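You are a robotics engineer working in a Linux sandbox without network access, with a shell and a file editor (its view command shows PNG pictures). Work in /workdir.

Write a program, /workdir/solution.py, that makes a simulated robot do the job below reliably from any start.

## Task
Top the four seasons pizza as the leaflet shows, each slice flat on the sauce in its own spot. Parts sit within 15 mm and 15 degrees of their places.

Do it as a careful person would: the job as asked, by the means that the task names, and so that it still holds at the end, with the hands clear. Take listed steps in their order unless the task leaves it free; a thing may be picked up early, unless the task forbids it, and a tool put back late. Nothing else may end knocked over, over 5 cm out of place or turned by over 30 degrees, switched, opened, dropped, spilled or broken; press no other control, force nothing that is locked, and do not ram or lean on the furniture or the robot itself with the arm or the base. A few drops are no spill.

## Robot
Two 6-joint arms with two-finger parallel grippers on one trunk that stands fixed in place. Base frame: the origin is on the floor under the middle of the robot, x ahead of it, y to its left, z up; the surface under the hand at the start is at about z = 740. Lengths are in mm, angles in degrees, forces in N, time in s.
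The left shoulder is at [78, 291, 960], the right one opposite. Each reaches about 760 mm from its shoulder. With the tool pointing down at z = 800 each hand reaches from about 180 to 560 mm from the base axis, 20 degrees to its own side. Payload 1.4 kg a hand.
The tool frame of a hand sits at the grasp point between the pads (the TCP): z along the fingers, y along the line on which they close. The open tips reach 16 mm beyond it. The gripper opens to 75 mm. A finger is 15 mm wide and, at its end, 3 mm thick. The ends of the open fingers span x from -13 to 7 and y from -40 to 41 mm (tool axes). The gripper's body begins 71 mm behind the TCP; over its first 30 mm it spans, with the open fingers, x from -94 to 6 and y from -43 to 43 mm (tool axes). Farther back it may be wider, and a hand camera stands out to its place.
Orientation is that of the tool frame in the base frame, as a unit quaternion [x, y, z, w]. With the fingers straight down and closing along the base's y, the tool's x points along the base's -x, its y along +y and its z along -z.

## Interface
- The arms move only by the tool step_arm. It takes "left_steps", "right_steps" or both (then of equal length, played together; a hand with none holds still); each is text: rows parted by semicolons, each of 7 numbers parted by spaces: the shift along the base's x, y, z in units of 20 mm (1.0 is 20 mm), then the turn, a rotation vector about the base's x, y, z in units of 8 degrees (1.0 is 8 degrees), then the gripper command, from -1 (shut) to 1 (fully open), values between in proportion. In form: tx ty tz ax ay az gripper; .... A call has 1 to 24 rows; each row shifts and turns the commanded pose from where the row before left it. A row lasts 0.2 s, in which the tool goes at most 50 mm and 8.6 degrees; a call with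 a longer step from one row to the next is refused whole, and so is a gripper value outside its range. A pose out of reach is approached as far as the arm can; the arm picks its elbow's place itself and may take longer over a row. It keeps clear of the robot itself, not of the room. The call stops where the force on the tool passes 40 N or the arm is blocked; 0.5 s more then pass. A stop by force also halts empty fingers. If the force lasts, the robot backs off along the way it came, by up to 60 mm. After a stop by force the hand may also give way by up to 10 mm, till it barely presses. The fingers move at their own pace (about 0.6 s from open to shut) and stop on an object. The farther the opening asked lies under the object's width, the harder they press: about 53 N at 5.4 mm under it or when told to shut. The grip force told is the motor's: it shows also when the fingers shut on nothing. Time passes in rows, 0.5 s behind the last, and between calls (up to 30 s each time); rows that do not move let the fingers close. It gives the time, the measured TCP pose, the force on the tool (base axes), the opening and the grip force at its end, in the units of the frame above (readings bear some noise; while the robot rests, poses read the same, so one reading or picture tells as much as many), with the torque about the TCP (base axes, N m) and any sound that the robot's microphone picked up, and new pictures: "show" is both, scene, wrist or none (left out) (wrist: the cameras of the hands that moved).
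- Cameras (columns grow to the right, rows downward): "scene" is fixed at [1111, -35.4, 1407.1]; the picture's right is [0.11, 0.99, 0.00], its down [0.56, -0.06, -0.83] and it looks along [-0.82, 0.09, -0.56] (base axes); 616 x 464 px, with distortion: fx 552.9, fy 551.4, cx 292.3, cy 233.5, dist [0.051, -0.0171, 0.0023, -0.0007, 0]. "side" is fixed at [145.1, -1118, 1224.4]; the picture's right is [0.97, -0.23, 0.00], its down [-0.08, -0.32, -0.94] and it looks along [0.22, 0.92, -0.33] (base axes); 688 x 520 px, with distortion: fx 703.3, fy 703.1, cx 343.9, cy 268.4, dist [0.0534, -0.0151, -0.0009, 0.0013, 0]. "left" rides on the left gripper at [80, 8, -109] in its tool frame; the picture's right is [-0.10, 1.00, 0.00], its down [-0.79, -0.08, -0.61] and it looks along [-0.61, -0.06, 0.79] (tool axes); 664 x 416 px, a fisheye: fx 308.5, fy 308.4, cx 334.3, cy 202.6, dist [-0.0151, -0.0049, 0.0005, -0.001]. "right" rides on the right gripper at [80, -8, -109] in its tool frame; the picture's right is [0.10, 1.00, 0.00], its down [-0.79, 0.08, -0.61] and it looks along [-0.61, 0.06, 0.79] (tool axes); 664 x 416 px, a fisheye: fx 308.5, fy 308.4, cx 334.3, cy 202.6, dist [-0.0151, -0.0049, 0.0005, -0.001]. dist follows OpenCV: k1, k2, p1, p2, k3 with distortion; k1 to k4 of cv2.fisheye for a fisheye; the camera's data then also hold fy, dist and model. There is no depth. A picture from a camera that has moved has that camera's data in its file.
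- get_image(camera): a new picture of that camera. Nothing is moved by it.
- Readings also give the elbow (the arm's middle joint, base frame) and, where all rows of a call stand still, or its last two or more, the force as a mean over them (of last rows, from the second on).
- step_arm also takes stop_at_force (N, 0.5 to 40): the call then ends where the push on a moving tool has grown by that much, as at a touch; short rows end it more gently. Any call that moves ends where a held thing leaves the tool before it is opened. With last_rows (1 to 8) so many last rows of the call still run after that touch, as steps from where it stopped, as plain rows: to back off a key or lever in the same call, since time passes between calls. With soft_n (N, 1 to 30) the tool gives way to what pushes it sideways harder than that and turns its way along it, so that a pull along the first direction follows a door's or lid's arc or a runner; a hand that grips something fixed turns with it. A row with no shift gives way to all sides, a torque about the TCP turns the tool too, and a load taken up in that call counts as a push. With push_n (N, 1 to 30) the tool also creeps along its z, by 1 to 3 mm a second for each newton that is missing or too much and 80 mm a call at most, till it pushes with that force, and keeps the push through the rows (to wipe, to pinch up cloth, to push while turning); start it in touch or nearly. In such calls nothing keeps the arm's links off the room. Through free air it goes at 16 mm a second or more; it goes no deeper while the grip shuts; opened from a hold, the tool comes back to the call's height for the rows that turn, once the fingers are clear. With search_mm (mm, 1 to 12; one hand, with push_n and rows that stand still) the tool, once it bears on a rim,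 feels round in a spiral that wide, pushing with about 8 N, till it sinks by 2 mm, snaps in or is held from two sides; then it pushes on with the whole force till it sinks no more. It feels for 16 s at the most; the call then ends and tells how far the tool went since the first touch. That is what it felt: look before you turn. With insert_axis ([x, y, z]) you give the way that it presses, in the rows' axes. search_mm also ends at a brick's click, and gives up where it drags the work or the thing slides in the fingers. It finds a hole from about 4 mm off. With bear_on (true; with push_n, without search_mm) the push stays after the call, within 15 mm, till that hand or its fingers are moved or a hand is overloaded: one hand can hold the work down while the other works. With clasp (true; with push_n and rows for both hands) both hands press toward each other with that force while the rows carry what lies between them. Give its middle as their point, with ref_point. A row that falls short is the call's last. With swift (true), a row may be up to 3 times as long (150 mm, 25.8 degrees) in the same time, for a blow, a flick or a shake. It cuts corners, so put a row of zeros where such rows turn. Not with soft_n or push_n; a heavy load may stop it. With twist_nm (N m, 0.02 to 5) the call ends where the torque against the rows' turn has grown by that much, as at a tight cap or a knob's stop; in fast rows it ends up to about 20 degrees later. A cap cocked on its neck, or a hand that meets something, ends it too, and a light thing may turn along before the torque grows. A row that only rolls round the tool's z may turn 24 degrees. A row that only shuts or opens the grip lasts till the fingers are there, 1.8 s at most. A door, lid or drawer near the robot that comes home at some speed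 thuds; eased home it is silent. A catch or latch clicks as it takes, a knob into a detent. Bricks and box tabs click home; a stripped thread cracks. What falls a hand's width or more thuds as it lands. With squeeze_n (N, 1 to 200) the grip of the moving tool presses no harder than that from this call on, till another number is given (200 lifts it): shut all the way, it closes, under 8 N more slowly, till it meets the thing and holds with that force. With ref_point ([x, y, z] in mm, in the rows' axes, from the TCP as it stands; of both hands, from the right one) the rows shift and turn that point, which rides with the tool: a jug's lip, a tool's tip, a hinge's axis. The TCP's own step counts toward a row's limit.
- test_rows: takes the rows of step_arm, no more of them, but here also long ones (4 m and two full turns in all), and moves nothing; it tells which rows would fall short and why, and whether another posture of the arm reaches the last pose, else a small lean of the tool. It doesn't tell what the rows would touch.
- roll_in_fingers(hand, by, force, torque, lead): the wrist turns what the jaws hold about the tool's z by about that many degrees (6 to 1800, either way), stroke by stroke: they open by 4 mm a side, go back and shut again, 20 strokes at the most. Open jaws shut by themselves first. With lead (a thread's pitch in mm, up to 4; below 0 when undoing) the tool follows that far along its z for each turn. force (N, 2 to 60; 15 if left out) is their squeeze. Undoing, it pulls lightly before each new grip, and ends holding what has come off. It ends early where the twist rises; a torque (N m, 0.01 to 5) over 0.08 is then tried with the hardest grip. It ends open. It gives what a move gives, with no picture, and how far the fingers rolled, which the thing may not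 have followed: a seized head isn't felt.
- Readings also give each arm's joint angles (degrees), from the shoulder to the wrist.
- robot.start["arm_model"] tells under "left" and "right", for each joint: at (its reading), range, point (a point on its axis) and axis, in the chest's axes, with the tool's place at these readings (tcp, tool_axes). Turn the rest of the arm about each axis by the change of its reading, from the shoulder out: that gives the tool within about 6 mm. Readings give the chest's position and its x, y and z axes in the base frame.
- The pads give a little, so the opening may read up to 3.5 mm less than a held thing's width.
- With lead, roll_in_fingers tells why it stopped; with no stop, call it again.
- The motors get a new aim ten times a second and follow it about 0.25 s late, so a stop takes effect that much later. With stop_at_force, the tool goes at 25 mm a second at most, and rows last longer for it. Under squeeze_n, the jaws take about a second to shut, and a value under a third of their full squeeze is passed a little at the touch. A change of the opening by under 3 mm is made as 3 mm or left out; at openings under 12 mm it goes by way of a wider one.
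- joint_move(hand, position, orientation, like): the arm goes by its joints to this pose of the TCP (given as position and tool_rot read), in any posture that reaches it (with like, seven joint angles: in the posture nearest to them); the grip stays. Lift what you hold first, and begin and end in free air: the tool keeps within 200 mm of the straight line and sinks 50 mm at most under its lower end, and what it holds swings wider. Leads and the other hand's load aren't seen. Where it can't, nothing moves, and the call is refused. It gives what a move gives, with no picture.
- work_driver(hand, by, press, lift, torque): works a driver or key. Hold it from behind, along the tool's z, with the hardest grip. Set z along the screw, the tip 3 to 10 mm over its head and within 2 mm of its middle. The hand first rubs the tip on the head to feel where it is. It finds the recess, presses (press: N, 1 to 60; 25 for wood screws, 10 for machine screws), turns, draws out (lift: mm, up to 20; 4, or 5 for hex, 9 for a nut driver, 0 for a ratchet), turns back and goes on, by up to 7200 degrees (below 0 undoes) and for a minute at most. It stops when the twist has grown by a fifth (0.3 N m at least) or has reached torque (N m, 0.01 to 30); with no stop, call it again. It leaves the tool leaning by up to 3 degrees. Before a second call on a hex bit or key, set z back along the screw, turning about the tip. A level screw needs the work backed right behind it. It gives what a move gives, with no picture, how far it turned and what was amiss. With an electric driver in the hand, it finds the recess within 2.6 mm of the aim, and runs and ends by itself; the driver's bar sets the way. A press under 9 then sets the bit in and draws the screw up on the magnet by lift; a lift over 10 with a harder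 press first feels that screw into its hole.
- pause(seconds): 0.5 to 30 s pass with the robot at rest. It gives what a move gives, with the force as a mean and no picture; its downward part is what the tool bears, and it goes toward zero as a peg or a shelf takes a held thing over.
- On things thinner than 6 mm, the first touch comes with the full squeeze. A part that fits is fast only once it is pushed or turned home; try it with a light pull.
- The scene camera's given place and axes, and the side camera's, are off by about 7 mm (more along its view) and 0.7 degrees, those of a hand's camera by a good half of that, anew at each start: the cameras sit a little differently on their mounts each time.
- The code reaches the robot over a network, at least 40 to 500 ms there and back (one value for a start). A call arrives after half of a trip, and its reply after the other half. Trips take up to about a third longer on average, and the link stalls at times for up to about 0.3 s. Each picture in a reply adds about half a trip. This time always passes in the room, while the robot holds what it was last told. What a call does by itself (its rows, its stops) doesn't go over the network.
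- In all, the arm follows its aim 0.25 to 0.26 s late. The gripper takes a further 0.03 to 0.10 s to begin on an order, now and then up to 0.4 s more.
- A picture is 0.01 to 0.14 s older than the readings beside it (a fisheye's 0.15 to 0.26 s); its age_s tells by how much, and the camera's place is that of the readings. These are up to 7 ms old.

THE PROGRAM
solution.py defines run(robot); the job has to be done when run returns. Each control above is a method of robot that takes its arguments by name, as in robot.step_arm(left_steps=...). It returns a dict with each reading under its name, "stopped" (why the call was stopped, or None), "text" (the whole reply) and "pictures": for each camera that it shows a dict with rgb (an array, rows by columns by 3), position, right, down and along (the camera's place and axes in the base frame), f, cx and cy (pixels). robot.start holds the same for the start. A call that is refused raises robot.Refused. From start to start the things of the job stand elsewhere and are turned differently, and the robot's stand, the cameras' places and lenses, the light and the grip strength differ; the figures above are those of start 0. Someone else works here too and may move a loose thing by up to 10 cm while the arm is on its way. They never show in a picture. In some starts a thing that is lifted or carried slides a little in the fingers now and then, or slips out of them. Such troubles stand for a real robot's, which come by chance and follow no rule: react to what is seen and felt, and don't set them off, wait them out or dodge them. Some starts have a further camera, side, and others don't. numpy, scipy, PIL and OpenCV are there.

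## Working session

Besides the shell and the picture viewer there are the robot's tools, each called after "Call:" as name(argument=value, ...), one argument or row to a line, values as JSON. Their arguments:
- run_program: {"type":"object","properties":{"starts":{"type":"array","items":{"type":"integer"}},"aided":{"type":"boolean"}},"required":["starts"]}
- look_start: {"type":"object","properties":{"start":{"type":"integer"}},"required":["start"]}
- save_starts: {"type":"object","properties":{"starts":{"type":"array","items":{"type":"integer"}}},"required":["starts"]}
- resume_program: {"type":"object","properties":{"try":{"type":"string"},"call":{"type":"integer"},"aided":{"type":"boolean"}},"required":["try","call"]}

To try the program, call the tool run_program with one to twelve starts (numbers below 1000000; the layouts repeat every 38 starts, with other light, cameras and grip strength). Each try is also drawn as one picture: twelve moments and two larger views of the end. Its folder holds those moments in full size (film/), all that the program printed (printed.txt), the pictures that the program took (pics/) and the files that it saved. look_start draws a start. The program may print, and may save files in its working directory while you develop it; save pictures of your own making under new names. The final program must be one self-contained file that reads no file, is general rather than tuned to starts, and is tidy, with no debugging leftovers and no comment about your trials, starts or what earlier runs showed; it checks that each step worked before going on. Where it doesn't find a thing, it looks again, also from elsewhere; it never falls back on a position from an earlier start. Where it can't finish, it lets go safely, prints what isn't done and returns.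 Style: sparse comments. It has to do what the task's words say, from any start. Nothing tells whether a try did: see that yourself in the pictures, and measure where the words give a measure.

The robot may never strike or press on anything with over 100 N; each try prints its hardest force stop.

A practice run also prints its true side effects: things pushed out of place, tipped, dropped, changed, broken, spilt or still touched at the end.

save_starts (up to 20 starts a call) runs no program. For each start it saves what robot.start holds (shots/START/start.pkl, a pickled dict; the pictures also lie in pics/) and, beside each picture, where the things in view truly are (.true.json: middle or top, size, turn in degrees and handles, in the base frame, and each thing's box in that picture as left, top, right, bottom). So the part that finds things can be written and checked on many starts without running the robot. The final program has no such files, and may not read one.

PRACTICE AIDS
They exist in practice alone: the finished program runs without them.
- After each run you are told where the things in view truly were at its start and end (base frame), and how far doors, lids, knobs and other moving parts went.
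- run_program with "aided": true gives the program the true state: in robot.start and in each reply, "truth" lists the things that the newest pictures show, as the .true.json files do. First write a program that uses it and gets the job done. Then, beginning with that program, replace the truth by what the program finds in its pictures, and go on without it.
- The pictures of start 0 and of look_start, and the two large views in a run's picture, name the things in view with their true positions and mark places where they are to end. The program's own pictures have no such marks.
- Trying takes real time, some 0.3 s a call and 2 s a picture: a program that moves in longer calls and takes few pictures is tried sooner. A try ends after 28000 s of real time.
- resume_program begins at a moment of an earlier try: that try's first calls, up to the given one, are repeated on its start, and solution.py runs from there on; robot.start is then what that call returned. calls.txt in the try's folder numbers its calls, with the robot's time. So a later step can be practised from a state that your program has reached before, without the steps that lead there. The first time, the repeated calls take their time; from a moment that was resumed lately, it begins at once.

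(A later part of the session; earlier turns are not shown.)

Call:
run_program(
  starts=[58,46,48,51,61,64],
  aided=true,
)

```text
start 58: the program ran to its end; ended at 619 s after 332 calls; force stops 0; side effects: none; picture: runs/028_start58/film.png
truly, at the start (base frame, mm): pizza base middle [484.0, 170.0, 762.0], turned -106.0 degrees; mozzarella slice middle [663.0, -176.0, 750.0], turned -87.0 degrees; tomato slice middle [686.0, 432.0, 745.0], turned -46.0 degrees; tomato slice middle [499.0, 404.0, 749.0], turned -69.0 degrees; tomato slice middle [402.0, 372.0, 749.0], turned 9.0 degrees; mushroom slice middle [407.0, 299.0, 749.0], turned -89.0 degrees; mushroom slice middle [487.0, 301.0, 750.0], turned -89.0 degrees; mushroom slice middle [567.0, 304.0, 749.0], turned -89.0 degrees; courgette slice middle [488.0, -265.0, 749.0], turned -87.0 degrees; courgette slice middle [568.0, -261.0, 749.0], turned -87.0 degrees; courgette slice middle [648.0, -257.0, 749.0], turned -87.0 degrees; olive ring middle [444.0, -188.0, 749.0], turned -87.0 degrees; olive ring middle [494.0, -185.0, 749.0], turned -87.0 degrees; olive ring middle [544.0, -182.0, 749.0], turned -87.0 degrees; olive ring middle [594.0, -179.0, 749.0], turned -87.0 degrees; bread tray middle [480.0, -585.0, 755.0], turned -90.0 degrees
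truly, at the end (base frame, mm): pizza base middle [511.0, 54.0, 761.0], turned -93.0 degrees; mozzarella slice middle [509.0, 54.0, 766.0], turned -57.0 degrees; tomato slice middle [586.0, 86.0, 765.0], turned -56.0 degrees; tomato slice middle [550.0, 127.0, 765.0], turned -109.0 degrees; tomato slice middle [543.0, 85.0, 765.0], turned -1.0 degrees; mushroom slice middle [582.0, 14.0, 765.0], turned -93.0 degrees; mushroom slice middle [541.0, -21.0, 765.0], turned -93.0 degrees; mushroom slice middle [540.0, 24.0, 765.0], turned -92.0 degrees; courgette slice middle [476.0, 23.0, 765.0], turned -57.0 degrees; courgette slice middle [470.0, -20.0, 765.0], turned -107.0 degrees; courgette slice middle [433.0, 20.0, 765.0], turned -47.0 degrees; olive ring middle [485.0, 135.0, 765.0], turned -58.0 degrees; olive ring middle [477.0, 90.0, 765.0], turned -57.0 degrees; olive ring middle [435.0, 89.0, 765.0], turned -38.0 degrees; olive ring middle [455.0, 116.0, 765.0], turned -48.0 degrees; steel topping tray middle [487.0, 341.0, 745.0], turned -89.0 degrees
The pizza is topped.
OK 2 3 1 2 5/1 2/0 1/0 1 1 2 1 2 0 1 yaw -93 calls 333 pics 54 real 1713

start 46: the program ran to its end; ended at 638 s after 406 calls; force stops 0; side effects: none; picture: runs/028_start46/film.png
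truly, at the start (base frame, mm): pizza base middle [458.0, -15.0, 761.0], turned -22.0 degrees; mozzarella slice middle [663.0, -218.0, 750.0], turned -100.0 degrees; tomato slice middle [700.0, 379.0, 745.0], turned 121.0 degrees; tomato slice middle [622.0, 462.0, 745.0], turned 92.0 degrees; tomato slice middle [396.0, 458.0, 745.0], turned 90.0 degrees; mushroom slice middle [436.0, 293.0, 749.0], turned -90.0 degrees; mushroom slice middle [516.0, 293.0, 749.0], turned -90.0 degrees; mushroom slice middle [596.0, 294.0, 749.0], turned -90.0 degrees; courgette slice middle [472.0, -266.0, 749.0], turned -100.0 degrees; courgette slice middle [551.0, -280.0, 749.0], turned -100.0 degrees; courgette slice middle [630.0, -294.0, 749.0], turned -100.0 degrees; olive ring middle [447.0, -181.0, 749.0], turned -100.0 degrees; olive ring middle [496.0, -189.0, 749.0], turned -100.0 degrees; olive ring middle [545.0, -198.0, 749.0], turned -100.0 degrees; olive ring middle [594.0, -206.0, 749.0], turned -100.0 degrees; round pizza board middle [513.0, 78.0, 746.0], turned -84.0 degrees
truly, at the end (base frame, mm): pizza base middle [514.0, 83.0, 761.0], turned -89.0 degrees; mozzarella slice middle [513.0, 83.0, 766.0], turned -70.0 degrees; tomato slice middle [542.0, 118.0, 765.0], turned 121.0 degrees; tomato slice middle [548.0, 162.0, 765.0], turned 122.0 degrees; tomato slice middle [586.0, 122.0, 765.0], turned 30.0 degrees; mushroom slice middle [589.0, 48.0, 765.0], turned -88.0 degrees; mushroom slice middle [545.0, 54.0, 765.0], turned -87.0 degrees; mushroom slice middle [551.0, 11.0, 765.0], turned -87.0 degrees; courgette slice middle [439.0, 45.0, 765.0], turned -60.0 degrees; courgette slice middle [482.0, 50.0, 765.0], turned -60.0 degrees; courgette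 slice middle [478.0, 6.0, 765.0], turned -50.0 degrees; olive ring middle [478.0, 117.0, 765.0], turned -70.0 degrees; olive ring middle [435.0, 114.0, 765.0], turned -61.0 degrees; olive ring middle [482.0, 164.0, 765.0], turned -128.0 degrees; olive ring middle [455.0, 142.0, 765.0], turned -61.0 degrees; steel topping tray middle [516.0, 333.0, 745.0], turned -90.0 degrees
The pizza is topped.
OK 1 5 4 3 4/2 3/2 1/1 2 2 1 1 4 2 1 yaw -89 calls 407 pics 57 real 1784

start 48: the program ran to its end; ended at 694 s after 408 calls; force stops 0; side effects: none; picture: runs/028_start48/film.png
truly, at the start (base frame, mm): pizza base middle [428.0, -39.0, 761.0], turned -7.0 degrees; mozzarella slice middle [513.0, -334.0, 750.0], turned -97.0 degrees; tomato slice middle [281.0, 340.0, 745.0], turned 35.0 degrees; tomato slice middle [576.0, 354.0, 745.0], turned 90.0 degrees; tomato slice middle [398.0, 363.0, 745.0], turned 137.0 degrees; mushroom slice middle [350.0, 201.0, 749.0], turned -90.0 degrees; mushroom slice middle [430.0, 201.0, 749.0], turned -90.0 degrees; mushroom slice middle [510.0, 201.0, 749.0], turned -90.0 degrees; courgette slice middle [324.0, -392.0, 749.0], turned -97.0 degrees; courgette slice middle [404.0, -401.0, 749.0], turned -97.0 degrees; courgette slice middle [483.0, -411.0, 749.0], turned -97.0 degrees; olive ring middle [294.0, -307.0, 749.0], turned -97.0 degrees; olive ring middle [344.0, -313.0, 749.0], turned -97.0 degrees; olive ring middle [393.0, -319.0, 749.0], turned -97.0 degrees; olive ring middle [443.0, -325.0, 749.0], turned -97.0 degrees; blue topping tray middle [409.0, -362.0, 745.0], turned -97.0 degrees
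truly, at the end (base frame, mm): pizza base middle [484.0, -43.0, 761.0], turned -86.0 degrees; mozzarella slice middle [482.0, -44.0, 766.0], turned -67.0 degrees; tomato slice middle [516.0, -6.0, 766.0], turned -55.0 degrees; tomato slice middle [513.0, 35.0, 766.0], turned 70.0 degrees; tomato slice middle [557.0, -2.0, 766.0], turned 67.0 degrees; mushroom slice middle [525.0, -116.0, 765.0], turned -86.0 degrees; mushroom slice middle [519.0, -69.0, 765.0], turned -84.0 degrees; mushroom slice middle [561.0, -73.0, 765.0], turned -85.0 degrees; courgette slice middle [411.0, -86.0, 766.0], turned -47.0 degrees; courgette slice middle [452.0, -81.0, 766.0], turned -47.0 degrees; courgette slice middle [453.0, -122.0, 766.0], turned -17.0 degrees; olive ring middle [402.0, -18.0, 765.0], turned -46.0 degrees; olive ring middle [420.0, 11.0, 765.0], turned -57.0 degrees; olive ring middle [447.0, -11.0, 765.0], turned -139.0 degrees; olive ring middle [446.0, 31.0, 765.0], turned -57.0 degrees; thumb nut middle [376.0, 514.0, 748.0], turned 180.0 degrees
The pizza is topped.
OK 2 1 2 1 5/2 1/0 2/1 2 2 1 1 2 1 2 yaw -86 calls 409 pics 67 real 1894

start 51: the program ran to its end; ended at 567 s after 362 calls; force stops 0; side effects: none; picture: runs/028_start51/film.png
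truly, at the start (base frame, mm): pizza base middle [445.0, -11.0, 761.0], turned -101.0 degrees; mozzarella slice middle [543.0, -234.0, 750.0], turned -94.0 degrees; tomato slice middle [270.0, 337.0, 745.0], turned 49.0 degrees; tomato slice middle [277.0, 420.0, 745.0], turned 81.0 degrees; tomato slice middle [600.0, 423.0, 745.0], turned 93.0 degrees; mushroom slice middle [350.0, 301.0, 749.0], turned -90.0 degrees; mushroom slice middle [430.0, 301.0, 749.0], turned -90.0 degrees; mushroom slice middle [510.0, 301.0, 749.0], turned -90.0 degrees; courgette slice middle [357.0, -301.0, 749.0], turned -94.0 degrees; courgette slice middle [437.0, -307.0, 749.0], turned -94.0 degrees; courgette slice middle [517.0, -313.0, 749.0], turned -94.0 degrees; olive ring middle [323.0, -219.0, 749.0], turned -94.0 degrees; olive ring middle [373.0, -222.0, 749.0], turned -94.0 degrees; olive ring middle [423.0, -226.0, 749.0], turned -94.0 degrees; olive ring middle [473.0, -229.0, 749.0], turned -94.0 degrees; round pizza board middle [493.0, 67.0, 746.0], turned -95.0 degrees
truly, at the end (base frame, mm): pizza base middle [493.0, 65.0, 761.0], turned -91.0 degrees; mozzarella slice middle [493.0, 66.0, 766.0], turned -64.0 degrees; tomato slice middle [530.0, 141.0, 766.0], turned 109.0 degrees; tomato slice middle [567.0, 100.0, 766.0], turned 91.0 degrees; tomato slice middle [524.0, 98.0, 766.0], turned 93.0 degrees; mushroom slice middle [567.0, 26.0, 765.0], turned -91.0 degrees; mushroom slice middle [526.0, -10.0, 765.0], turned -91.0 degrees; mushroom slice middle [524.0, 34.0, 765.0], turned -89.0 degrees; courgette slice middle [417.0, 30.0, 766.0], turned -54.0 degrees; courgette slice middle [455.0, -10.0, 766.0], turned -44.0 degrees; courgette slice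 middle [459.0, 32.0, 766.0], turned -55.0 degrees; olive ring middle [418.0, 100.0, 765.0], turned -70.0 degrees; olive ring middle [436.0, 129.0, 765.0], turned -55.0 degrees; olive ring middle [460.0, 102.0, 765.0], turned -139.0 degrees; olive ring middle [465.0, 146.0, 765.0], turned -56.0 degrees; steel topping tray middle [430.0, 341.0, 745.0], turned -90.0 degrees
The pizza is topped.
OK 1 3 2 2 3/2 1/0 2/0 0 1 0 2 3 4 3 yaw -91 calls 363 pics 62 real 1641

start 61: the program ran to its end; ended at 650 s after 352 calls; force stops 0; side effects: none; picture: runs/028_start61/film.png
truly, at the start (base frame, mm): pizza base middle [452.0, -4.0, 761.0], turned 8.0 degrees; mozzarella slice middle [569.0, -230.0, 750.0], turned -91.0 degrees; tomato slice middle [259.0, 383.0, 745.0], turned -155.0 degrees; tomato slice middle [421.0, 457.0, 745.0], turned -120.0 degrees; tomato slice middle [369.0, 379.0, 749.0], turned -43.0 degrees; mushroom slice middle [368.0, 304.0, 749.0], turned -90.0 degrees; mushroom slice middle [448.0, 304.0, 749.0], turned -90.0 degrees; mushroom slice middle [528.0, 304.0, 749.0], turned -90.0 degrees; courgette slice middle [387.0, -306.0, 749.0], turned -91.0 degrees; courgette slice middle [467.0, -307.0, 749.0], turned -91.0 degrees; courgette slice middle [547.0, -309.0, 749.0], turned -91.0 degrees; olive ring middle [349.0, -225.0, 749.0], turned -91.0 degrees; olive ring middle [399.0, -226.0, 749.0], turned -91.0 degrees; olive ring middle [449.0, -227.0, 749.0], turned -91.0 degrees; olive ring middle [499.0, -228.0, 749.0], turned -91.0 degrees; steel topping tray middle [448.0, 344.0, 745.0], turned -90.0 degrees
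truly, at the end (base frame, mm): pizza base middle [483.0, 49.0, 761.0], turned -88.0 degrees; mozzarella slice middle [483.0, 48.0, 766.0], turned -61.0 degrees; tomato slice middle [557.0, 86.0, 766.0], turned 144.0 degrees; tomato slice middle [516.0, 125.0, 766.0], turned -160.0 degrees; tomato slice middle [513.0, 81.0, 766.0], turned -53.0 degrees; mushroom slice middle [560.0, 14.0, 765.0], turned -87.0 degrees; mushroom slice middle [520.0, -25.0, 765.0], turned -87.0 degrees; mushroom slice middle [516.0, 21.0, 765.0], turned -87.0 degrees; courgette slice middle [408.0, 9.0, 766.0], turned -51.0 degrees; courgette slice middle [448.0, -29.0, 766.0], turned -41.0 degrees; courgette slice middle [451.0, 14.0, 766.0], turned -51.0 degrees; olive ring middle [423.0, 107.0, 765.0], turned -53.0 degrees; olive ring middle [450.0, 126.0, 765.0], turned -52.0 degrees; olive ring middle [447.0, 83.0, 765.0], turned -62.0 degrees; olive ring middle [405.0, 79.0, 765.0], turned -52.0 degrees; steel topping tray middle [448.0, 344.0, 745.0], turned -90.0 degrees
The pizza is topped.
OK 1 4 1 2 4/1 0/1 3/1 0 2 2 0 1 2 2 yaw -88 calls 353 pics 57 real 1837

start 64: the program ran to its end; ended at 500 s after 337 calls; force stops 0; side effects: none; picture: runs/028_start64/film.png
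truly, at the start (base frame, mm): pizza base middle [410.0, -120.0, 761.0], turned -93.0 degrees; mozzarella slice middle [565.0, -245.0, 750.0], turned -83.0 degrees; tomato slice middle [624.0, 399.0, 745.0], turned 85.0 degrees; tomato slice middle [603.0, 328.0, 749.0], turned -18.0 degrees; tomato slice middle [457.0, 341.0, 749.0], turned 146.0 degrees; mushroom slice middle [441.0, 256.0, 749.0], turned -92.0 degrees; mushroom slice middle [521.0, 252.0, 749.0], turned -92.0 degrees; mushroom slice middle [601.0, 249.0, 749.0], turned -92.0 degrees; courgette slice middle [397.0, -347.0, 749.0], turned -83.0 degrees; courgette slice middle [476.0, -337.0, 749.0], turned -83.0 degrees; courgette slice middle [556.0, -326.0, 749.0], turned -83.0 degrees; olive ring middle [347.0, -273.0, 749.0], turned -83.0 degrees; olive ring middle [397.0, -266.0, 749.0], turned -83.0 degrees; olive ring middle [446.0, -260.0, 749.0], turned -83.0 degrees; olive ring middle [496.0, -253.0, 749.0], turned -83.0 degrees; round pizza board middle [454.0, -7.0, 746.0], turned -83.0 degrees
truly, at the end (base frame, mm): pizza base middle [457.0, -12.0, 761.0], turned -89.0 degrees; mozzarella slice middle [456.0, -13.0, 766.0], turned -53.0 degrees; tomato slice middle [529.0, 27.0, 766.0], turned 25.0 degrees; tomato slice middle [491.0, 63.0, 766.0], turned -117.0 degrees; tomato slice middle [487.0, 20.0, 766.0], turned 156.0 degrees; mushroom slice middle [493.0, -86.0, 765.0], turned -87.0 degrees; mushroom slice middle [488.0, -39.0, 765.0], turned -87.0 degrees; mushroom slice middle [532.0, -46.0, 765.0], turned -89.0 degrees; courgette slice middle [421.0, -87.0, 766.0], turned -23.0 degrees; courgette slice middle [424.0, -46.0, 766.0], turned -43.0 degrees; courgette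 slice middle [381.0, -50.0, 766.0], turned -43.0 degrees; olive ring middle [379.0, 19.0, 765.0], turned -53.0 degrees; olive ring middle [396.0, 46.0, 765.0], turned -43.0 degrees; olive ring middle [421.0, 22.0, 765.0], turned -42.0 degrees; olive ring middle [424.0, 66.0, 765.0], turned -43.0 degrees; thumb nut middle [426.0, 564.0, 748.0], turned 180.0 degrees
The pizza is topped.
OK 1 4 1 3 6/2 0/2 2/0 0 1 2 1 1 1 1 yaw -89 calls 338 pics 55 real 1443
```

```bash
cd /workdir; cat src/a_geom.py src/b_arm.py src/c_view.py
```

```text
"""Tops the four seasons pizza as the leaflet shows.  Lengths in mm, base frame."""
import contextlib
import functools
import itertools

import cv2
import numpy as np
from scipy.linalg import block_diag
from scipy.optimize import lsq_linear
from scipy.spatial.transform import Rotation

UP = np.array([0.0, 0.0, 1.0])


def polar(radius, degrees):
    a = np.radians(degrees)
    return np.stack([radius * np.cos(a), radius * np.sin(a)], axis=-1)


def bearing(v):
    return np.degrees(np.arctan2(v[..., 1], v[..., 0]))


def wrap(degrees):
    return (degrees + 180.0) % 360.0 - 180.0


def turned(points, degrees):
    c, s = polar(1.0, degrees)
    return np.asarray(points) @ np.array([[c, s], [-s, c]])


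def lifted(xy, z):
    xy = np.asarray(xy, float)
    return np.concatenate([xy, np.broadcast_to(z, xy.shape[:-1])[..., None]], axis=-1)


def square(half, step):
    ticks = step * np.arange(-int(half / step), int(half / step) + 1)
    return np.stack(np.meshgrid(ticks, ticks, indexing="ij"), axis=-1)


def norm(v):
    return np.linalg.norm(v, axis=-1)


def unit(v):
    return v / np.maximum(norm(v), 1e-9)[..., None]


def spin(vector):
    return cv2.Rodrigues(np.asarray(vector, float))[0]


def spin_of(matrix):
    return Rotation.from_matrix(matrix).as_rotvec()


def moved(pose, step):
    """The pose shifted by step[:3] and turned in place by step[3:] degrees."""
    return pose[0] + step[:3], spin(np.radians(step[3:])) @ pose[1]


def carry(lever):
    """Takes a body's small shift and turn to those of a point `lever` away on it."""
    matrix = np.eye(6)
    matrix[:3, 3:] = np.radians(np.cross(np.eye(3), lever)).T
    return matrix


def step_between(old, new):
    return np.r_[new[0] - old[0], np.degrees(spin_of(new[1] @ np.linalg.inv(old[1])))]


def joined(outer, inner):
    return outer[0] + outer[1] @ inner[0], outer[1] @ inner[1]


def inverted(pose):
    return -pose[0] @ pose[1], pose[1].T


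def placed(pose, points):
    return pose[0] + np.asarray(points) @ pose[1].T


def attitude(yaw, pitch):
    """Tool axes with a level closing line, heading `yaw`, fingers `pitch` ahead of straight down."""
    return spin(UP * np.radians(yaw)) @ spin([0, -np.radians(pitch), 0]) @ np.diag([-1.0, 1.0, -1.0])


class Arm:
    """Kinematics of one arm: as its motors read, and as it truly stands."""

    # Mean and spread of: joint zeros, sag, backlash, tool shift and turn, base shift and turn,
    # and what is left over in the present posture.
    ERROR_MEAN = np.r_[[0] * 6, 0, .05, .05, .04, .04, 0, -.12, 0, 0, -.02, -.06, -.05,
                       0, 0, -3, [0] * 3, 0, 0, -3, 0, -.8, 0, [0] * 6]
    ERROR_SPREAD = np.r_[.5, .6, .6, 3, 2.5, 3.5, 0, [.05] * 4, 0, [.04] * 6,
                         [1.5] * 3, [.4] * 3, 12, 6, 5, [.5] * 3, [.6] * 3, [.1] * 3]
    LINK_KG = np.array([0, 1.4, 1.0, 0.5, 0.4, 0.7])
    WEIGHTS = np.repeat([1, 3.5], 3)  # of a millimetre and a degree

    def __init__(self, start, side):
        model = start["arm_model"][side]
        chest, axes = np.array(start["chest position"]), np.array(start["chest axes"])
        self.joints = [i for i, (low, high) in enumerate(model["range"]) if high > low]
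        self.rest = np.radians(model["at"])[self.joints]
        self.limits = np.radians(model["range"])[self.joints]
        self.points = np.array(model["point"])[self.joints] @ axes + chest
        self.axes = unit(np.array(model["axis"])[self.joints] @ axes)
        self.tcp = np.array(model["tcp"]) @ axes + chest
        self.tool = Rotation.from_matrix((np.array(model["tool_axes"]) @ axes).T).as_matrix()
        self.foot = self.points[0]

    def forward(self, q):
        R, t, points, axes = np.eye(3), np.zeros(3), [], []
        for point, axis, angle in zip(self.points, self.axes, q - self.rest):
            points.append(R @ point + t)
            axes.append(R @ axis)
            R = R @ spin(axis * angle)
            t = points[-1] - R @ point
        return R @ self.tcp + t, R @ self.tool, np.array(points), np.array(axes)

    def slopes(self, q):
        """The tool's shift and turn for a degree of each joint."""
        t, _, points, axes = self.forward(q)
        return np.vstack([np.radians(np.cross(axes, t - points).T), axes.T])

    @staticmethod
    def sticking(q):
        """Degrees by which friction makes the joints trail their aim."""
        return np.array([0.17, 0.24 + 0.27 * q[1], 0.26, 0.22, 0.18, 0.2])

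    def trailing(self, q, step):
        """As much of a step from the tool to its command as friction can account for."""
        slopes, most = self.slopes(q), self.sticking(q) + 0.15
        return slopes @ lsq_linear(slopes * self.WEIGHTS[:, None], step * self.WEIGHTS, (-most, most), "bvls").x

    def true_pose(self, q, slack, errors):
        """The tool's pose at these readings; `slack` is the way each joint last turned."""
        zeros, sag, play, at_tool, at_base, rest = errors.reshape(6, 6)
        t, R, points, axes = self.forward(q)
        middles = np.vstack([(points[:3] + points[1:4]) / 2, points[4:], t + R @ [-44, 0, -100]])
        levers = (middles[None] - points[:, None]) @ np.cross(np.eye(3), -0.00981 * UP)
        torques = np.triu(np.einsum("jki,ji->jk", levers, axes)) @ self.LINK_KG
        t, R = self.forward(q + np.radians(zeros + sag * torques + play * slack))[:2]
        lean = spin(np.radians(at_base[3:]))
        t = lean @ (t + R @ at_tool[:3] - self.foot) + self.foot + at_base[:3] + rest[:3]
        return t, spin(np.radians(rest[3:])) @ lean @ R @ spin(np.radians(at_tool[3:]))

    def inverse(self, goal, slack, errors, margin):
        """Readings that truly give a pose, with the elbow bent and off the limits, or None."""
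        low, high = self.limits.T + np.radians([[margin], [-margin]])
        low[2] = np.radians(23 + 3 * margin)
        heading = bearing(goal[0] - self.foot)
        roll = wrap(bearing(goal[1][:, 1]) - 90 - heading)
        q = np.radians([heading * self.axes[0, 2], 40, 70, 50, 90, roll * self.axes[5, 2]])
        nearest = np.inf
        for count in range(25):
            q = np.clip(q, low, high)
            miss = step_between(self.true_pose(q, slack, errors), goal) * self.WEIGHTS
            if norm(miss) < 0.3:
                return q
            if count > 4 and norm(miss) > 0.9 * nearest:
                return None
            nearest = norm(miss)
            J = np.degrees(self.slopes(q)) * self.WEIGHTS[:, None]
            step = np.linalg.solve(J.T @ J + 25 * np.eye(6), J.T @ miss)
            q = q + step * min(1.0, 0.5 / abs(step).max())
        return None


# A finger's corners in tool axes, y counted outward from its pad.
NEAR_TIP, FAR_TIP = np.array([7.4, 2.05, 13.35]), np.array([-5.3, 0.0, 16.6])
KNEE, SHOULDER = np.array([8.5, 6.2, -14.7]), np.array([8.7, 20.7, -50.0])
FAR_EDGE = np.array([-48.2, 0.0, -45.0])
PAD = np.array([1.0, 0.0, 10.0])
# The camera's middle and the corners of the gripper's body, and the room they need from the trunk.
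BULGES = np.array([[87, 0, -119], [6, 43, -71], [6, -43, -71], [-94, 43, -71], [-94, -43, -71]])
BULGE_ROOM = np.array([42, 32, 32, 32, 32])


def eye_of(view, pose):
    return placed(inverted(pose), view.pose[0])


def aside(view, sighted, pose):
    """How far a pose lies from the line of sight to another."""
    return norm(np.cross(pose[0] - view.pose[0], unit(sighted[0] - view.pose[0])))


def tints(rgb):
    """Log colour: red over green, blue over green, and brightness."""
    log = np.log(rgb + 6)
    return log[..., 0] - log[..., 1], log[..., 2] - log[..., 1], log.mean(-1)


class View:
    """A picture of a hand's fisheye camera, which stands at `pose`."""

    def __init__(self, picture, pose, gains=1.0):
        self.pose = pose
        self.focal = np.array([picture["f"], picture["fy"]])
        self.middle = np.array([picture["cx"], picture["cy"]])
        self.lens = np.r_[np.array(picture["dist"], float)[::-1], 1.0]
        self.rgb = (picture["rgb"] * gains).astype(np.float32)
        rows, columns = np.indices(self.rgb.shape[:2])
        inside = np.hypot(columns - self.middle[0], rows - self.middle[1]) < 1.02 * self.focal[0]
        self.free = np.pad(inside[3:-3, 3:-3], 3).astype(np.uint8)

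    def project(self, points):
        c = (points - self.pose[0]) @ self.pose[1]
        across = np.maximum(norm(c[..., :2]), 1e-9)
        angle = np.minimum(np.arctan2(across, c[..., 2]), 1.5)
        radius = angle * np.polyval(self.lens, angle ** 2)
        return c[..., :2] * (radius / across)[..., None] * self.focal + self.middle

    def sample(self, pixels, image=None):
        image = self.rgb if image is None else image
        grid = np.asarray(pixels, np.float32)
        shape = grid.shape[:-1]
        values = cv2.remap(image, grid.reshape(-1, shape[-1], 2), None, cv2.INTER_LINEAR)
        return values.reshape(shape + image.shape[2:])

    def shows(self, pixels):
        return self.sample(pixels, self.free) > 0

    def cover(self, points, border=2):
        hull = cv2.convexHull(self.project(points).round().astype(np.int32))
        cv2.fillConvexPoly(self.free, hull, 0)
        cv2.polylines(self.free, [hull], True, 0, 2 * border)

    @contextlib.contextmanager
    def without(self, hulls):
        free = self.free.copy()
        for hull in hulls:
            self.cover(hull)
        yield
        self.free = free

    def cover_gripper(self, tool, opening):
        tip = [NEAR_TIP, NEAR_TIP * [1, 0, 1], FAR_TIP, KNEE, FAR_EDGE]
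        root = [KNEE, SHOULDER, [9, 28, -62], [9, 28, -75], [-66, 0, -70], FAR_EDGE]
        for part in (tip, root):
            for side in (1, -1):
                self.cover(placed(tool, (np.array(part) + [0, opening / 2, 0]) * [1, side, 1]))
        self.free[int(self.project(placed(tool, [9, 0, -56]))[1]):] = 0

    def from_above(self, middle, z, half, step=1.0):
        """The level plane z round `middle`: its points, their colours, and which are in sight."""
        points = middle + square(half, step)
        pixels = self.project(lifted(points, z))
        return points, self.sample(pixels), self.shows(pixels)

    def white_balance(self, middle, z):
        """Gains that make the commonest grey of a level plane neutral."""
        _, colours, seen = self.from_above(middle, z, 300, 6)
        tint, grey = np.stack(tints(colours[seen])[:2], axis=-1), np.zeros(2)
        for radius in (0.3, 0.2, 0.1, 0.06, 0.04):
            alike = tint[norm(tint - grey) < radius]
            grey = np.median(alike, axis=0) if len(alike) else grey
        return np.exp([-grey[0], 0, -grey[1]])

    def edges(self, points, tangents, falling, reach):
        """Where `falling` of the colours drops most steeply across an outline.

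        Gives the pixels, the outward normals there, and how far each can be trusted (0 to 1).
        """
        pixels = self.project(points)
        along = unit(self.project(points + 0.1 * tangents) - pixels)
        normals = np.c_[-along[:, 1], along[:, 0]]
        offsets = np.arange(-reach - 2, reach + 2.1, 0.5)
        lines = pixels[:, None] + offsets[:, None] * normals[:, None]
        colours = (self.sample(lines + 0.7 * along[:, None]) + self.sample(lines - 0.7 * along[:, None])) / 2
        level = falling(colours)
        drop = level[:, :-4] - level[:, 4:]
        before = level[:, :5].max(1, keepdims=True) - np.c_[level[:, :1], level[:, :-5]]
        k = (drop / (1 + np.maximum(before / 25, 0) ** 2)).argmax(1)
        i, last = np.arange(len(k)), drop.shape[1] - 2
        for _ in range(4):
            k = np.clip(k, 1, last)
            k += np.stack([drop[i, k - 1], drop[i, k], drop[i, k + 1]]).argmax(0) - 1
        peaked = (k >= 1) & (k <= last)
        k = np.clip(k, 1, last)
        a, b, c = drop[i, k - 1], drop[i, k], drop[i, k + 1]
        offset = offsets[k + 2] + 0.25 * np.clip((a - c) / np.minimum(a - 2 * b + c, -1e-6), -2, 2)
        found = pixels + offset[:, None] * normals
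        return found, normals, np.clip(b / 10 - 0.3, 0, 1) * peaked * self.shows(found)


class Fit:
    """The pose at which a shape's outline best matches a picture, searched from a guess."""

    def __init__(self, view, shape, guess, spread, reaches=(7, 4, 3, 2)):
        self.pose = guess
        prior = np.diag(1 / np.square(spread))
        for reach in reaches:
            local, found, normals, trust = shape.match(view, self.pose, reach)

            def misses(pose):
                return ((view.project(placed(pose, local)) - found) * normals).sum(1)

            miss = misses(self.pose)
            J = np.array([misses(moved(self.pose, d)) - miss for d in 0.01 * np.eye(6)]).T * 100
            step, away = np.zeros(6), step_between(guess, self.pose)
            for scale in np.geomspace(reach, reach / 4, 5):
                weight = trust / (1 + ((miss + J @ step) / scale) ** 2) / shape.blur ** 2
                self.information = J.T * weight @ J
                step = -np.linalg.solve(self.information + prior, J.T @ (weight * miss) + prior @ away)
            self.pose = moved(self.pose, step)
        miss = miss + J @ step
        self.pull = J.T @ (weight * miss)
        in_sight = view.shows(view.project(placed(self.pose, local)))
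        self.sight = in_sight.mean()
        self.support = ((abs(miss) < 1) * np.minimum(2 * trust, 1)).sum() / max(in_sight.sum(), 1)


class Outlined:
    """A shape known by `points` on its outline, their `tangents`, and what is `falling` across it."""

    blur = 0.5

    def outline(self, eye):
        return self.points, self.tangents

    def match(self, view, pose, reach):
        points, tangents = self.outline(eye_of(view, pose))
        return points, *view.edges(placed(pose, points), tangents @ pose[1].T, self.falling(view, pose), reach)


class Fingers(Outlined):
    def __init__(self, opening):
        pad_tip = NEAR_TIP * [1, 0, 1]
        runs = [(pad_tip, NEAR_TIP, .4, .6, 3), (NEAR_TIP, KNEE, .08, .92, 12),
                (KNEE, SHOULDER, .08, .85, 10), (FAR_TIP, pad_tip, .3, .7, 3),
                (FAR_EDGE, FAR_TIP, .3, .95, 12)]
        points = np.vstack([a + np.linspace(low, high, n)[:, None] * (b - a) for a, b, low, high, n in runs])
        tangents = np.vstack([[unit(a - b)] * n for a, b, _, _, n in runs])
        points[:, 1] += opening / 2
        self.points = np.vstack([points, points * [1, -1, 1]])
        self.tangents = np.vstack([tangents, tangents * [-1, 1, -1]])

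    def falling(self, view, pose):
        return lambda colours: -colours.mean(-1)

    def locate(self, view):
        """Their pose in a view whose camera stands at its nominal place in tool axes."""
        pixels = view.project(self.points)
        along = unit(view.project(self.points + 0.1 * self.tangents) - pixels)
        out = 4 * np.c_[-along[:, 1], along[:, 0]]
        shifts = np.mgrid[-16:17:1.5, -16:17:1.5, -8:9:8].reshape(3, -1).T @ view.pose[1].T
        pixels = view.project(self.points + shifts[:, None])
        contrast = tints(view.sample(pixels + out))[2] - tints(view.sample(pixels - out))[2]
        shift = shifts[np.clip(contrast, -0.3, 0.4).sum(1).argmax()]
        return Fit(view, self, (shift, np.eye(3)), [6, 6, 6, .3, .3, .3], (8, 5, 3, 2, 2))
```

```bash
cd /workdir; rm -rf src_028; cp -r src src_028; cat src/d_shapes.py
```

```text
TABLE, TRAY, BOARD_TOP, SAUCE = 740.0, 744.0, 753.0, 761.0
SINK = 1.0  # of a slice into the sauce
CLEAR = 792.0  # fingertips at this height carry a slice over the crust and the toppings
LOOSE = (8, 8, 8, 5, 5, 15)  # how far a fit may stray from its guess: shift and turn
WORK_AREA = np.array([[165, -520], [780, 640]])
TRUNK_EDGE = np.array([150.0, 840.0])  # x and z


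def ring_kernel(inner, outer, step):
    radii = norm(square(outer, step))
    kernel = ((radii >= inner) & (radii <= outer)).astype(np.float32)
    return kernel / kernel.sum()


def filtered(image, kernel):
    return cv2.filter2D(image.astype(np.float32), -1, kernel, borderType=cv2.BORDER_CONSTANT)


def peaks(score, least):
    """Rows and columns of the local maxima, the highest first."""
    score = score.astype(np.float32)
    rows, columns = np.nonzero((score > least) & (score == cv2.dilate(score, np.ones((13, 13)))))
    order = np.argsort(-score[rows, columns])
    return rows[order], columns[order]


def mean_over(image, seen, kernel):
    """The kernel's mean of the pixels in sight, and their share."""
    share = filtered(seen, kernel)
    return filtered(image * seen[..., None], kernel) / np.maximum(share, 1e-3)[..., None], share


class Disc(Outlined):
    """A round thing known by its size and tint. Its frame sits in the middle of its face."""

    turns = (0,)
    within, beyond = 0.85, 1.5
    least_sight, least_support = 0.5, 0.65
    size_doubt, turn_doubt = 0.008, (2.0, 2.0, 100.0)
    sight_range, rise = 450, 0
    channels = np.eye(3, dtype=np.float32)

    def __init__(self, name, radius, face, height, red, blue):
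        self.name, self.radius, self.face, self.height = name, radius, face, height
        self.red, self.blue = red, blue
        self.core, self.halo = face - 2, radius + 4
        angles = np.arange(0, 360, 7.5)
        self.footprint = polar(radius, np.arange(0, 360, 5))
        self.points, self.tangents = lifted(polar(face, angles), 0), lifted(polar(1, angles + 90), 0)

    def distance(self, xy):
        return norm(xy) - self.radius

    def colour(self, view, pose, scale):
        """The usual colour along the outline, drawn at this scale."""
        pixels = view.project(placed(pose, self.outline(eye_of(view, pose))[0] * [scale, scale, 1]))
        colours = view.sample(pixels)[view.shows(pixels)]
        return np.median(colours, axis=0) if len(colours) else np.zeros(3)

    def falling(self, view, pose):
        face = self.colour(view, pose, self.within)
        return lambda colours: -norm(colours - face)

    def tinted(self, face):
        red, blue, _ = tints(face)
        return (red > self.red[0]) & (red < self.red[1]) & (blue > self.blue[0]) & (blue < self.blue[1])

    def contrast(self, log_face, log_ground):
        return norm((log_face - log_ground) @ self.channels)

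    def stands_out(self, view, pose):
        face, ground = (self.colour(view, pose, scale) for scale in (self.within, self.beyond))
        return self.tinted(face) * self.contrast(np.log(face + 6), np.log(ground + 6))

    def looks_right(self, view, pose):
        return self.stands_out(view, pose) > 0.1

    def patches(self, view, middle, z, span):
        """Places near `middle` with an even patch of this size and tint, the clearest first."""
        step = max(1.5, self.face / 25)
        points, colours, seen = view.from_above(middle, z, span + self.halo, step)
        log = np.log(colours + 6)
        squares = norm(log @ self.channels) ** 2
        means, share = mean_over(np.dstack([log, squares]), seen, ring_kernel(0, self.core, step))
        face = means[..., :3]
        mottle = np.sqrt(abs(means[..., 3] - norm(face @ self.channels) ** 2))
        smooth, known = mean_over(log, seen, ring_kernel(0, 1.5 * step, step))
        near = (norm(points - middle) < span) & (norm(points - view.pose[0][:2]) < 1.8 * (view.pose[0][2] - z))
        i, j = np.nonzero(self.tinted(np.exp(face) - 6) & (share > 0.5) & near)
        di, dj = polar(self.halo / step, np.arange(0, 360, 30)[:, None]).round().astype(int).transpose(2, 0, 1)
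        around = np.clip(i + di, 0, len(log) - 1), np.clip(j + dj, 0, len(log) - 1)
        known = known[around] > 0.9
        contrast = np.sort(np.where(known, self.contrast(face[i, j], smooth[around]), 0.25), axis=0)
        score = np.zeros(seen.shape, np.float32)
        score[i, j] = (contrast[1:6].mean(0) - 0.5 * mottle[i, j]) * (known.sum(0) > 5)
        return points[peaks(score, 0.04)]

    def align(self, view, pose, span=10):
        """The shift and turn of a rough pose that give the most contrast along the outline."""
        falling = self.falling(view, pose)
        shifts = lifted(square(span, 2).reshape(-1, 2), 0)
        choices = []
        for turn in self.turns:
            trial = moved(pose, np.r_[0, 0, 0, turn * UP])
            points, tangents = self.outline(eye_of(view, trial))
            inner, outer = (view.project(placed(trial, points + side * np.cross(tangents, UP)) + shifts[:, None])
                            for side in (-2, 2))
            drop = np.clip(falling(view.sample(inner)) - falling(view.sample(outer)), -40, 40)
            score = (drop * view.shows(inner) * view.shows(outer)).sum(1)
            choices.append((score.max(), (trial[0] + shifts[score.argmax()], trial[1])))
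        return max(choices, key=lambda choice: choice[0])[1]

    def measure(self, view, guess, spread=LOOSE, reaches=(7, 4, 3, 2)):
        """The fit from a close guess, or None if the picture doesn't bear it out."""
        fit = Fit(view, self, guess, spread, reaches)
        good = fit.sight > self.least_sight and fit.support > self.least_support
        return fit if good and self.looks_right(view, fit.pose) else None

    def bias(self, view, pose):
        """Covariance of the errors that all points of an outline share."""
        ray = pose[0] - view.pose[0]
        pixel = self.blur * norm(ray) / view.focal[0]
        size = (0.6 * pixel / self.face) ** 2 + self.size_doubt ** 2
        shift = (0.6 * pixel) ** 2 * np.eye(3) + size * np.outer(ray, ray)
        return block_diag(shift, np.diag(np.square(self.turn_doubt)))

    def search(self, view, middle, z, span, tries=4):
        for place in self.patches(view, middle, z, span)[:tries]:
            fit = self.measure(view, self.align(view, (lifted(place, z), np.eye(3))))
            if fit:
                yield fit


class Pale(Disc):
    def contrast(self, log_face, log_ground):
        return (log_face - log_ground)[..., :2].mean(-1)


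class Courgette(Pale):
    """Of the rings in its face, only the one where the flesh turns green is followed."""

    size_doubt = 0.02

    def falling(self, view, pose):
        core = self.colour(view, pose, 0.7)[0]
        return lambda colours: 1.5 * np.clip(colours[..., 0], 0.52 * core, 0.85 * core)


class Seeds:
    """The five seed chambers in a tomato's face."""

    blur = 0.4
    YELLOW = np.array([-0.2, 1.0, -0.8], np.float32)
    CHAMBER, TURNS = np.array([10.15, 0]), np.arange(0, 360, 72)

    def __init__(self):
        seeds = [-0.5, 2.4], [-0.5, -2.4], [1.8, 0]
        self.template = np.float32(sum(np.exp(-norm(square(5.5, 0.25) - seed) ** 2 / 2.5) for seed in seeds))
        self.grids = lifted([turned(self.CHAMBER + square(9, 0.25), turn) for turn in self.TURNS], 0)
        self.points = lifted(polar(self.CHAMBER[0], np.repeat(self.TURNS, 2)), 0)

    def match(self, view, pose, reach):
        found, scores = [], []
        for pixels in view.project(placed(pose, self.grids)):
            score = cv2.matchTemplate(view.sample(pixels) @ self.YELLOW, self.template, cv2.TM_CCOEFF_NORMED)
            row, column = np.add(np.unravel_index(score.argmax(), score.shape), len(self.template) // 2)
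            found += [pixels[row, column]] * 2
            scores += [score.max()] * 2
        trust = np.clip((np.array(scores) - 0.4) / 0.3, 0, 1) * view.shows(found)
        return self.points, np.array(found), np.tile(np.eye(2), (5, 1)), trust

    def rosettes(self, view, middle, z, span):
        """Places and turns at which a ring shows five even beats of yellow."""
        points, colours, seen = view.from_above(middle, z, span + 25)
        fine, coarse = (mean_over(colours, seen, ring_kernel(0, radius, 1))[0] for radius in (3, 7))
        beats, ring = (fine - coarse) @ self.YELLOW * seen, ring_kernel(8, 13, 1)
        phases = polar(1, 5 * bearing(square(13, 1)))
        wave = np.dstack([filtered(beats, ring * phases[..., k]) for k in (0, 1)])
        score = norm(wave) * np.sqrt(2 / (filtered(beats ** 2, ring) + 1))
        best = peaks(score * (norm(points - middle) < span), 0.5)
        return zip(points[best], bearing(wave[best]) / 5)


class Tomato(Disc):
    """Its outline is lost against the sauce, where only its seeds tell."""

    SEEDS = Seeds()

    def looks_right(self, view, pose):
        face, ground = (tints(self.colour(view, pose, scale))[0] for scale in (self.within, self.beyond))
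        return super().looks_right(view, pose) and ground < min(0.35, face - 0.15)

    def by_seeds(self, view, pose, span, spread, tries):
        for place, turn in list(self.SEEDS.rosettes(view, pose[0][:2], pose[0][2], span))[:tries]:
            turn = wrap(5 * (turn - bearing(pose[1][:, 0]))) / 5
            guess = lifted(place, pose[0][2]), pose[1] @ spin(UP * np.radians(turn))
            fit = Fit(view, self.SEEDS, guess, spread, (4, 3, 3))
            if fit.sight > self.least_sight and fit.support > 0.75 and self.tinted(self.colour(view, fit.pose, 0.85)):
                yield fit

    def measure(self, view, guess, spread=LOOSE):
        return next(self.by_seeds(view, guess, 8, spread, 1), None) or super().measure(view, guess, spread)

    def search(self, view, middle, z, span, tries=4):
        yield from self.by_seeds(view, (lifted(middle, z), np.eye(3)), min(span, 250), LOOSE, tries)
        yield from super().search(view, middle, z, span, tries)


class Olive(Disc):
    """A dark barrel, seen by its silhouette and by the black hole in its face."""

    blur, turn_doubt = 0.8, (7.0, 7.0, 100.0)
    beyond, least_support, sight_range = 1.6, 0.55, 340
    PROFILE = np.array([[7.7, 0], [9.1, -2.5], [9.1, -8.9], [7.2, -11]])  # radius and z
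    HOLE = 3.4

    def outline(self, eye):
        outward = np.cross(self.tangents, UP)
        radius, z = self.PROFILE[(self.PROFILE @ [[eye[2]] * len(outward), -outward @ eye]).argmax(0)].T
        return radius[:, None] * outward + z[:, None] * UP, self.tangents

    def falling(self, view, pose):
        ground = self.colour(view, pose, self.beyond)
        return lambda colours: np.maximum(ground - colours, 0).max(-1)

    def match(self, view, pose, reach):
        rim, tangents = self.points[::2] * self.HOLE / self.face, self.tangents[::2] @ pose[1].T
        hole = view.edges(placed(pose, rim), tangents, lambda colours: -40 * tints(colours)[2], reach)
        return [np.concatenate(pair) for pair in zip(super().match(view, pose, reach), (rim, *hole))]

    def ring(self, view, pose, radius):
        return view.sample(view.project(placed(pose, self.points * radius / self.face)))

    def stands_out(self, view, pose):
        face = np.median(self.ring(view, pose, 5.8), axis=0)
        ground = self.colour(view, pose, self.beyond)
        return self.tinted(face) * (np.log(ground + 6) - np.log(face + 6)).max()

    def looks_right(self, view, pose):
        hole, face = (tints(self.ring(view, pose, radius))[2] for radius in (2, 5.8))
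        return super().looks_right(view, pose) and hole.min() < np.percentile(face, 10) - 0.12

    def patches(self, view, middle, z, span):
        points, colours, seen = view.from_above(middle, z, span + self.halo, 1.25)
        log = np.log(colours + 6)
        log = np.dstack([log, log[..., 1] ** 2])
        (hole, _), (face, share), (ground, _) = (mean_over(log, seen, ring_kernel(*radii, 1.25))
                                                 for radii in ((0, 2.6), (4.9, 7), (11, 15)))
        mottle = np.sqrt(abs(face[..., 3] - face[..., 1] ** 2))
        score = np.minimum((face - hole)[..., 1], 0.8) + np.minimum((ground - face)[..., :3].max(-1), 0.6) - 2 * mottle
        near = (norm(points - middle) < span) & (norm(points - view.pose[0][:2]) < 3.5 * (view.pose[0][2] - z))
        return points[peaks(score * self.tinted(np.exp(face[..., :3]) - 6) * (share > 0.7) * near, 0.15)]

    def align(self, view, pose, span=10):
        places = self.patches(view, pose[0][:2], pose[0][2], span)
        return (lifted(places[0], pose[0][2]), pose[1]) if len(places) else pose

    def measure(self, view, guess, spread=LOOSE):
        return super().measure(view, self.align(view, guess, 6), spread, (3, 3, 2, 2))


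class Mushroom(Disc):
    """A half round cap toward its x, on a square stem."""

    turns = range(0, 360, 15)
    within, least_support, turn_doubt = 0.3, 0.75, (2.0, 2.0, 2.0)
    channels = np.array([[1.5, 1], [0, -1], [-1.5, 0]], np.float32)
    EDGE, STEM = -3.5, 13.0

    def __init__(self, *sizes):
        super().__init__(*sizes)
        self.core, self.halo = 8, 26
        stem, angles = self.STEM, np.linspace(-80, 80, 24)
        runs = [([0, 17], [0, 9]), ([-3, stem / 2], [-11, stem / 2]), ([-stem, 4.5], [-stem, -4.5]),
                ([-11, -stem / 2], [-3, -stem / 2]), ([0, -9], [0, -17])]
        points = np.vstack([polar(self.face, angles)] + [np.linspace(a, b, 5) for a, b in runs])
        tangents = np.vstack([polar(1, angles + 90)] + [[unit(np.subtract(b, a))] * 5 for a, b in runs])
        self.points, self.tangents = lifted(points + [self.EDGE, 0], 0), lifted(tangents, 0)
        corners = [[-stem, stem / 2], [-stem, -stem / 2]]
        self.footprint = np.vstack([polar(self.radius, np.arange(-90, 91, 5)), corners]) + [self.EDGE, 0]

    def distance(self, xy):
        xy = xy - [self.EDGE, 0]
        cap = np.maximum(norm(xy) - self.radius, -xy[..., 0])
        return np.minimum(cap, abs(xy + [self.STEM / 2, 0]).max(-1) - self.STEM / 2)


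class Wide(Disc):
    """A disc that others hide in part, found by the tint of a band inside its outline."""

    size_doubt = 0

    def patches(self, view, middle, z, span):
        points, colours, seen = view.from_above(middle, z, span + self.face + 15, 3.0)
        own = np.where(self.tinted(colours), 1.0, -self.against) * seen
        inner = filtered(own, ring_kernel(self.face - self.band, self.face, 3.0))
        outer = filtered(own, ring_kernel(self.face + 1, self.face + 15, 3.0))
        score = (inner - np.maximum(outer, -inner)) * (norm(points - middle) < span) * (inner > 0)
        return points[peaks(score, 0.02)][:2]


class Base(Wide):
    """The pizza base, seen by the foot of its crust, whose waves tell how it is turned."""

    least_sight, least_support = 0.25, 0.5
    within, beyond, band, against = 0.97, 1.1, 30, 0.5
    turn_doubt, sight_range, rise = (0.3, 0.3, 0.3), 480, 9

    def __init__(self, *sizes):
        super().__init__(*sizes)
        angles = np.arange(0, 360, 3.0)
        self.points = lifted(polar(self.face + self.waves(angles), angles), 0)
        self.tangents = unit(np.roll(self.points, -1, 0) - np.roll(self.points, 1, 0))

    @staticmethod
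    def waves(degrees):
        a = np.radians(degrees)
        return 0.65 * np.cos(5 * a) - 0.25 * np.cos(11 * a) + 0.42 * np.sin(11 * a)

    def distance(self, xy):
        return abs(norm(xy) - 116) - 9.5

    def outline(self, eye):
        bare = np.cross(self.tangents, UP) @ eye - self.face < 0.35 * eye[2]
        bare[::20] |= ~bare.any()
        return self.points[bare], self.tangents[bare]

    def falling(self, view, pose):
        return lambda colours: colours @ np.array([0.7, -1.5, 0.5])

    def centred(self, view, pose, span):
        return Fit(view, self, super().align(view, pose, span), [15, 15, 20, 5, 5, 0.1], (14, 9, 6, 4)).pose

    def measure(self, view, guess):
        fits = [super().measure(view, guess)]
        if not fits[0] or fits[0].support < 0.8:
            fits.append(super().measure(view, self.centred(view, guess, 16)))
        return max(filter(None, fits), key=lambda fit: fit.support, default=None)

    def align(self, view, pose, span=10):
        pose = self.centred(view, pose, span)
        points, tangents = self.outline(eye_of(view, pose))
        angles = bearing(points)
        circle = [placed(pose, lifted(polar(self.face + more, angles), 0)) for more in (0, 1)]
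        found, normals, trust = view.edges(circle[0], tangents @ pose[1].T, self.falling(view, pose), 4)
        pixels = view.project(circle[0])
        scale = ((view.project(circle[1]) - pixels) * normals).sum(1)
        turns = np.arange(0, 360, 2.0)
        misses = ((found - pixels) * normals).sum(1) - scale * self.waves(angles - turns[:, None])
        smooth = np.c_[scale, polar(scale, angles), polar(scale, 2 * angles)] * trust[:, None]
        misses = misses * trust - misses * trust @ np.linalg.pinv(smooth).T @ smooth.T
        cost = np.log1p((misses / 0.5) ** 2).sum(1)
        return moved(pose, np.r_[0, 0, 0, turns[cost.argmin()] * UP])


class Board(Wide):
    """Mostly hidden under the base, so that only an arc of it shows."""

    blur = 1.0
    least_sight, least_support = 0.2, 0.6
    within, beyond, band, against = 0.97, 1.05, 15, 1.0

    def falling(self, view, pose):
        return lambda colours: colours[..., 0] - colours[..., 2]

    def measure(self, view, guess):
        return super().measure(view, guess, (12, 12, 6, 1, 1, 1), (10, 6, 4, 3))


BASE = Base("base", 125, 105.6, 8, (0.3, 1.6), (-0.45, 0.15))
BOARD = Board("board", 136, 136, 13, (0.15, 0.58), (-0.9, -0.2))
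MOZZARELLA = Pale("mozzarella", 22.75, 22.4, 13, (-0.07, 0.15), (-0.18, 0.02))
TOMATO = Tomato("tomato", 19.75, 19.1, 11, (0.22, 1.4), (-0.55, 0.1))
MUSHROOM = Mushroom("mushroom", 20.3, 18.4, 11, (-0.02, 0.26), (-0.36, -0.04))
COURGETTE = Courgette("courgette", 18, 15.3, 11, (-0.22, 0.09), (-0.7, -0.11))
OLIVE = Olive("olive", 9.95, 8.8, 11, (-0.2, 0.45), (-0.25, 0.28))

# The leaflet's steps in their order, with the places it shows: distance and bearing from the
# middle of the base, 0 degrees being up in the leaflet and straight ahead of the robot.
LEAFLET = [(MOZZARELLA, [(0, 0)]),
           (TOMATO, [(47.5, 45), (83.5, 64), (83.5, 26)]),
           (MUSHROOM, [(46.2, -46.6), (82.7, -65.1), (81.9, -26.6)]),
           (COURGETTE, [(47.5, -135), (83.5, -116), (83.5, -154)]),
           (OLIVE, [(49.5, 135), (84, 112), (84, 135), (84, 158)])]
LEAFLET_UP = 90.0  # in the frame of the base's waves
```

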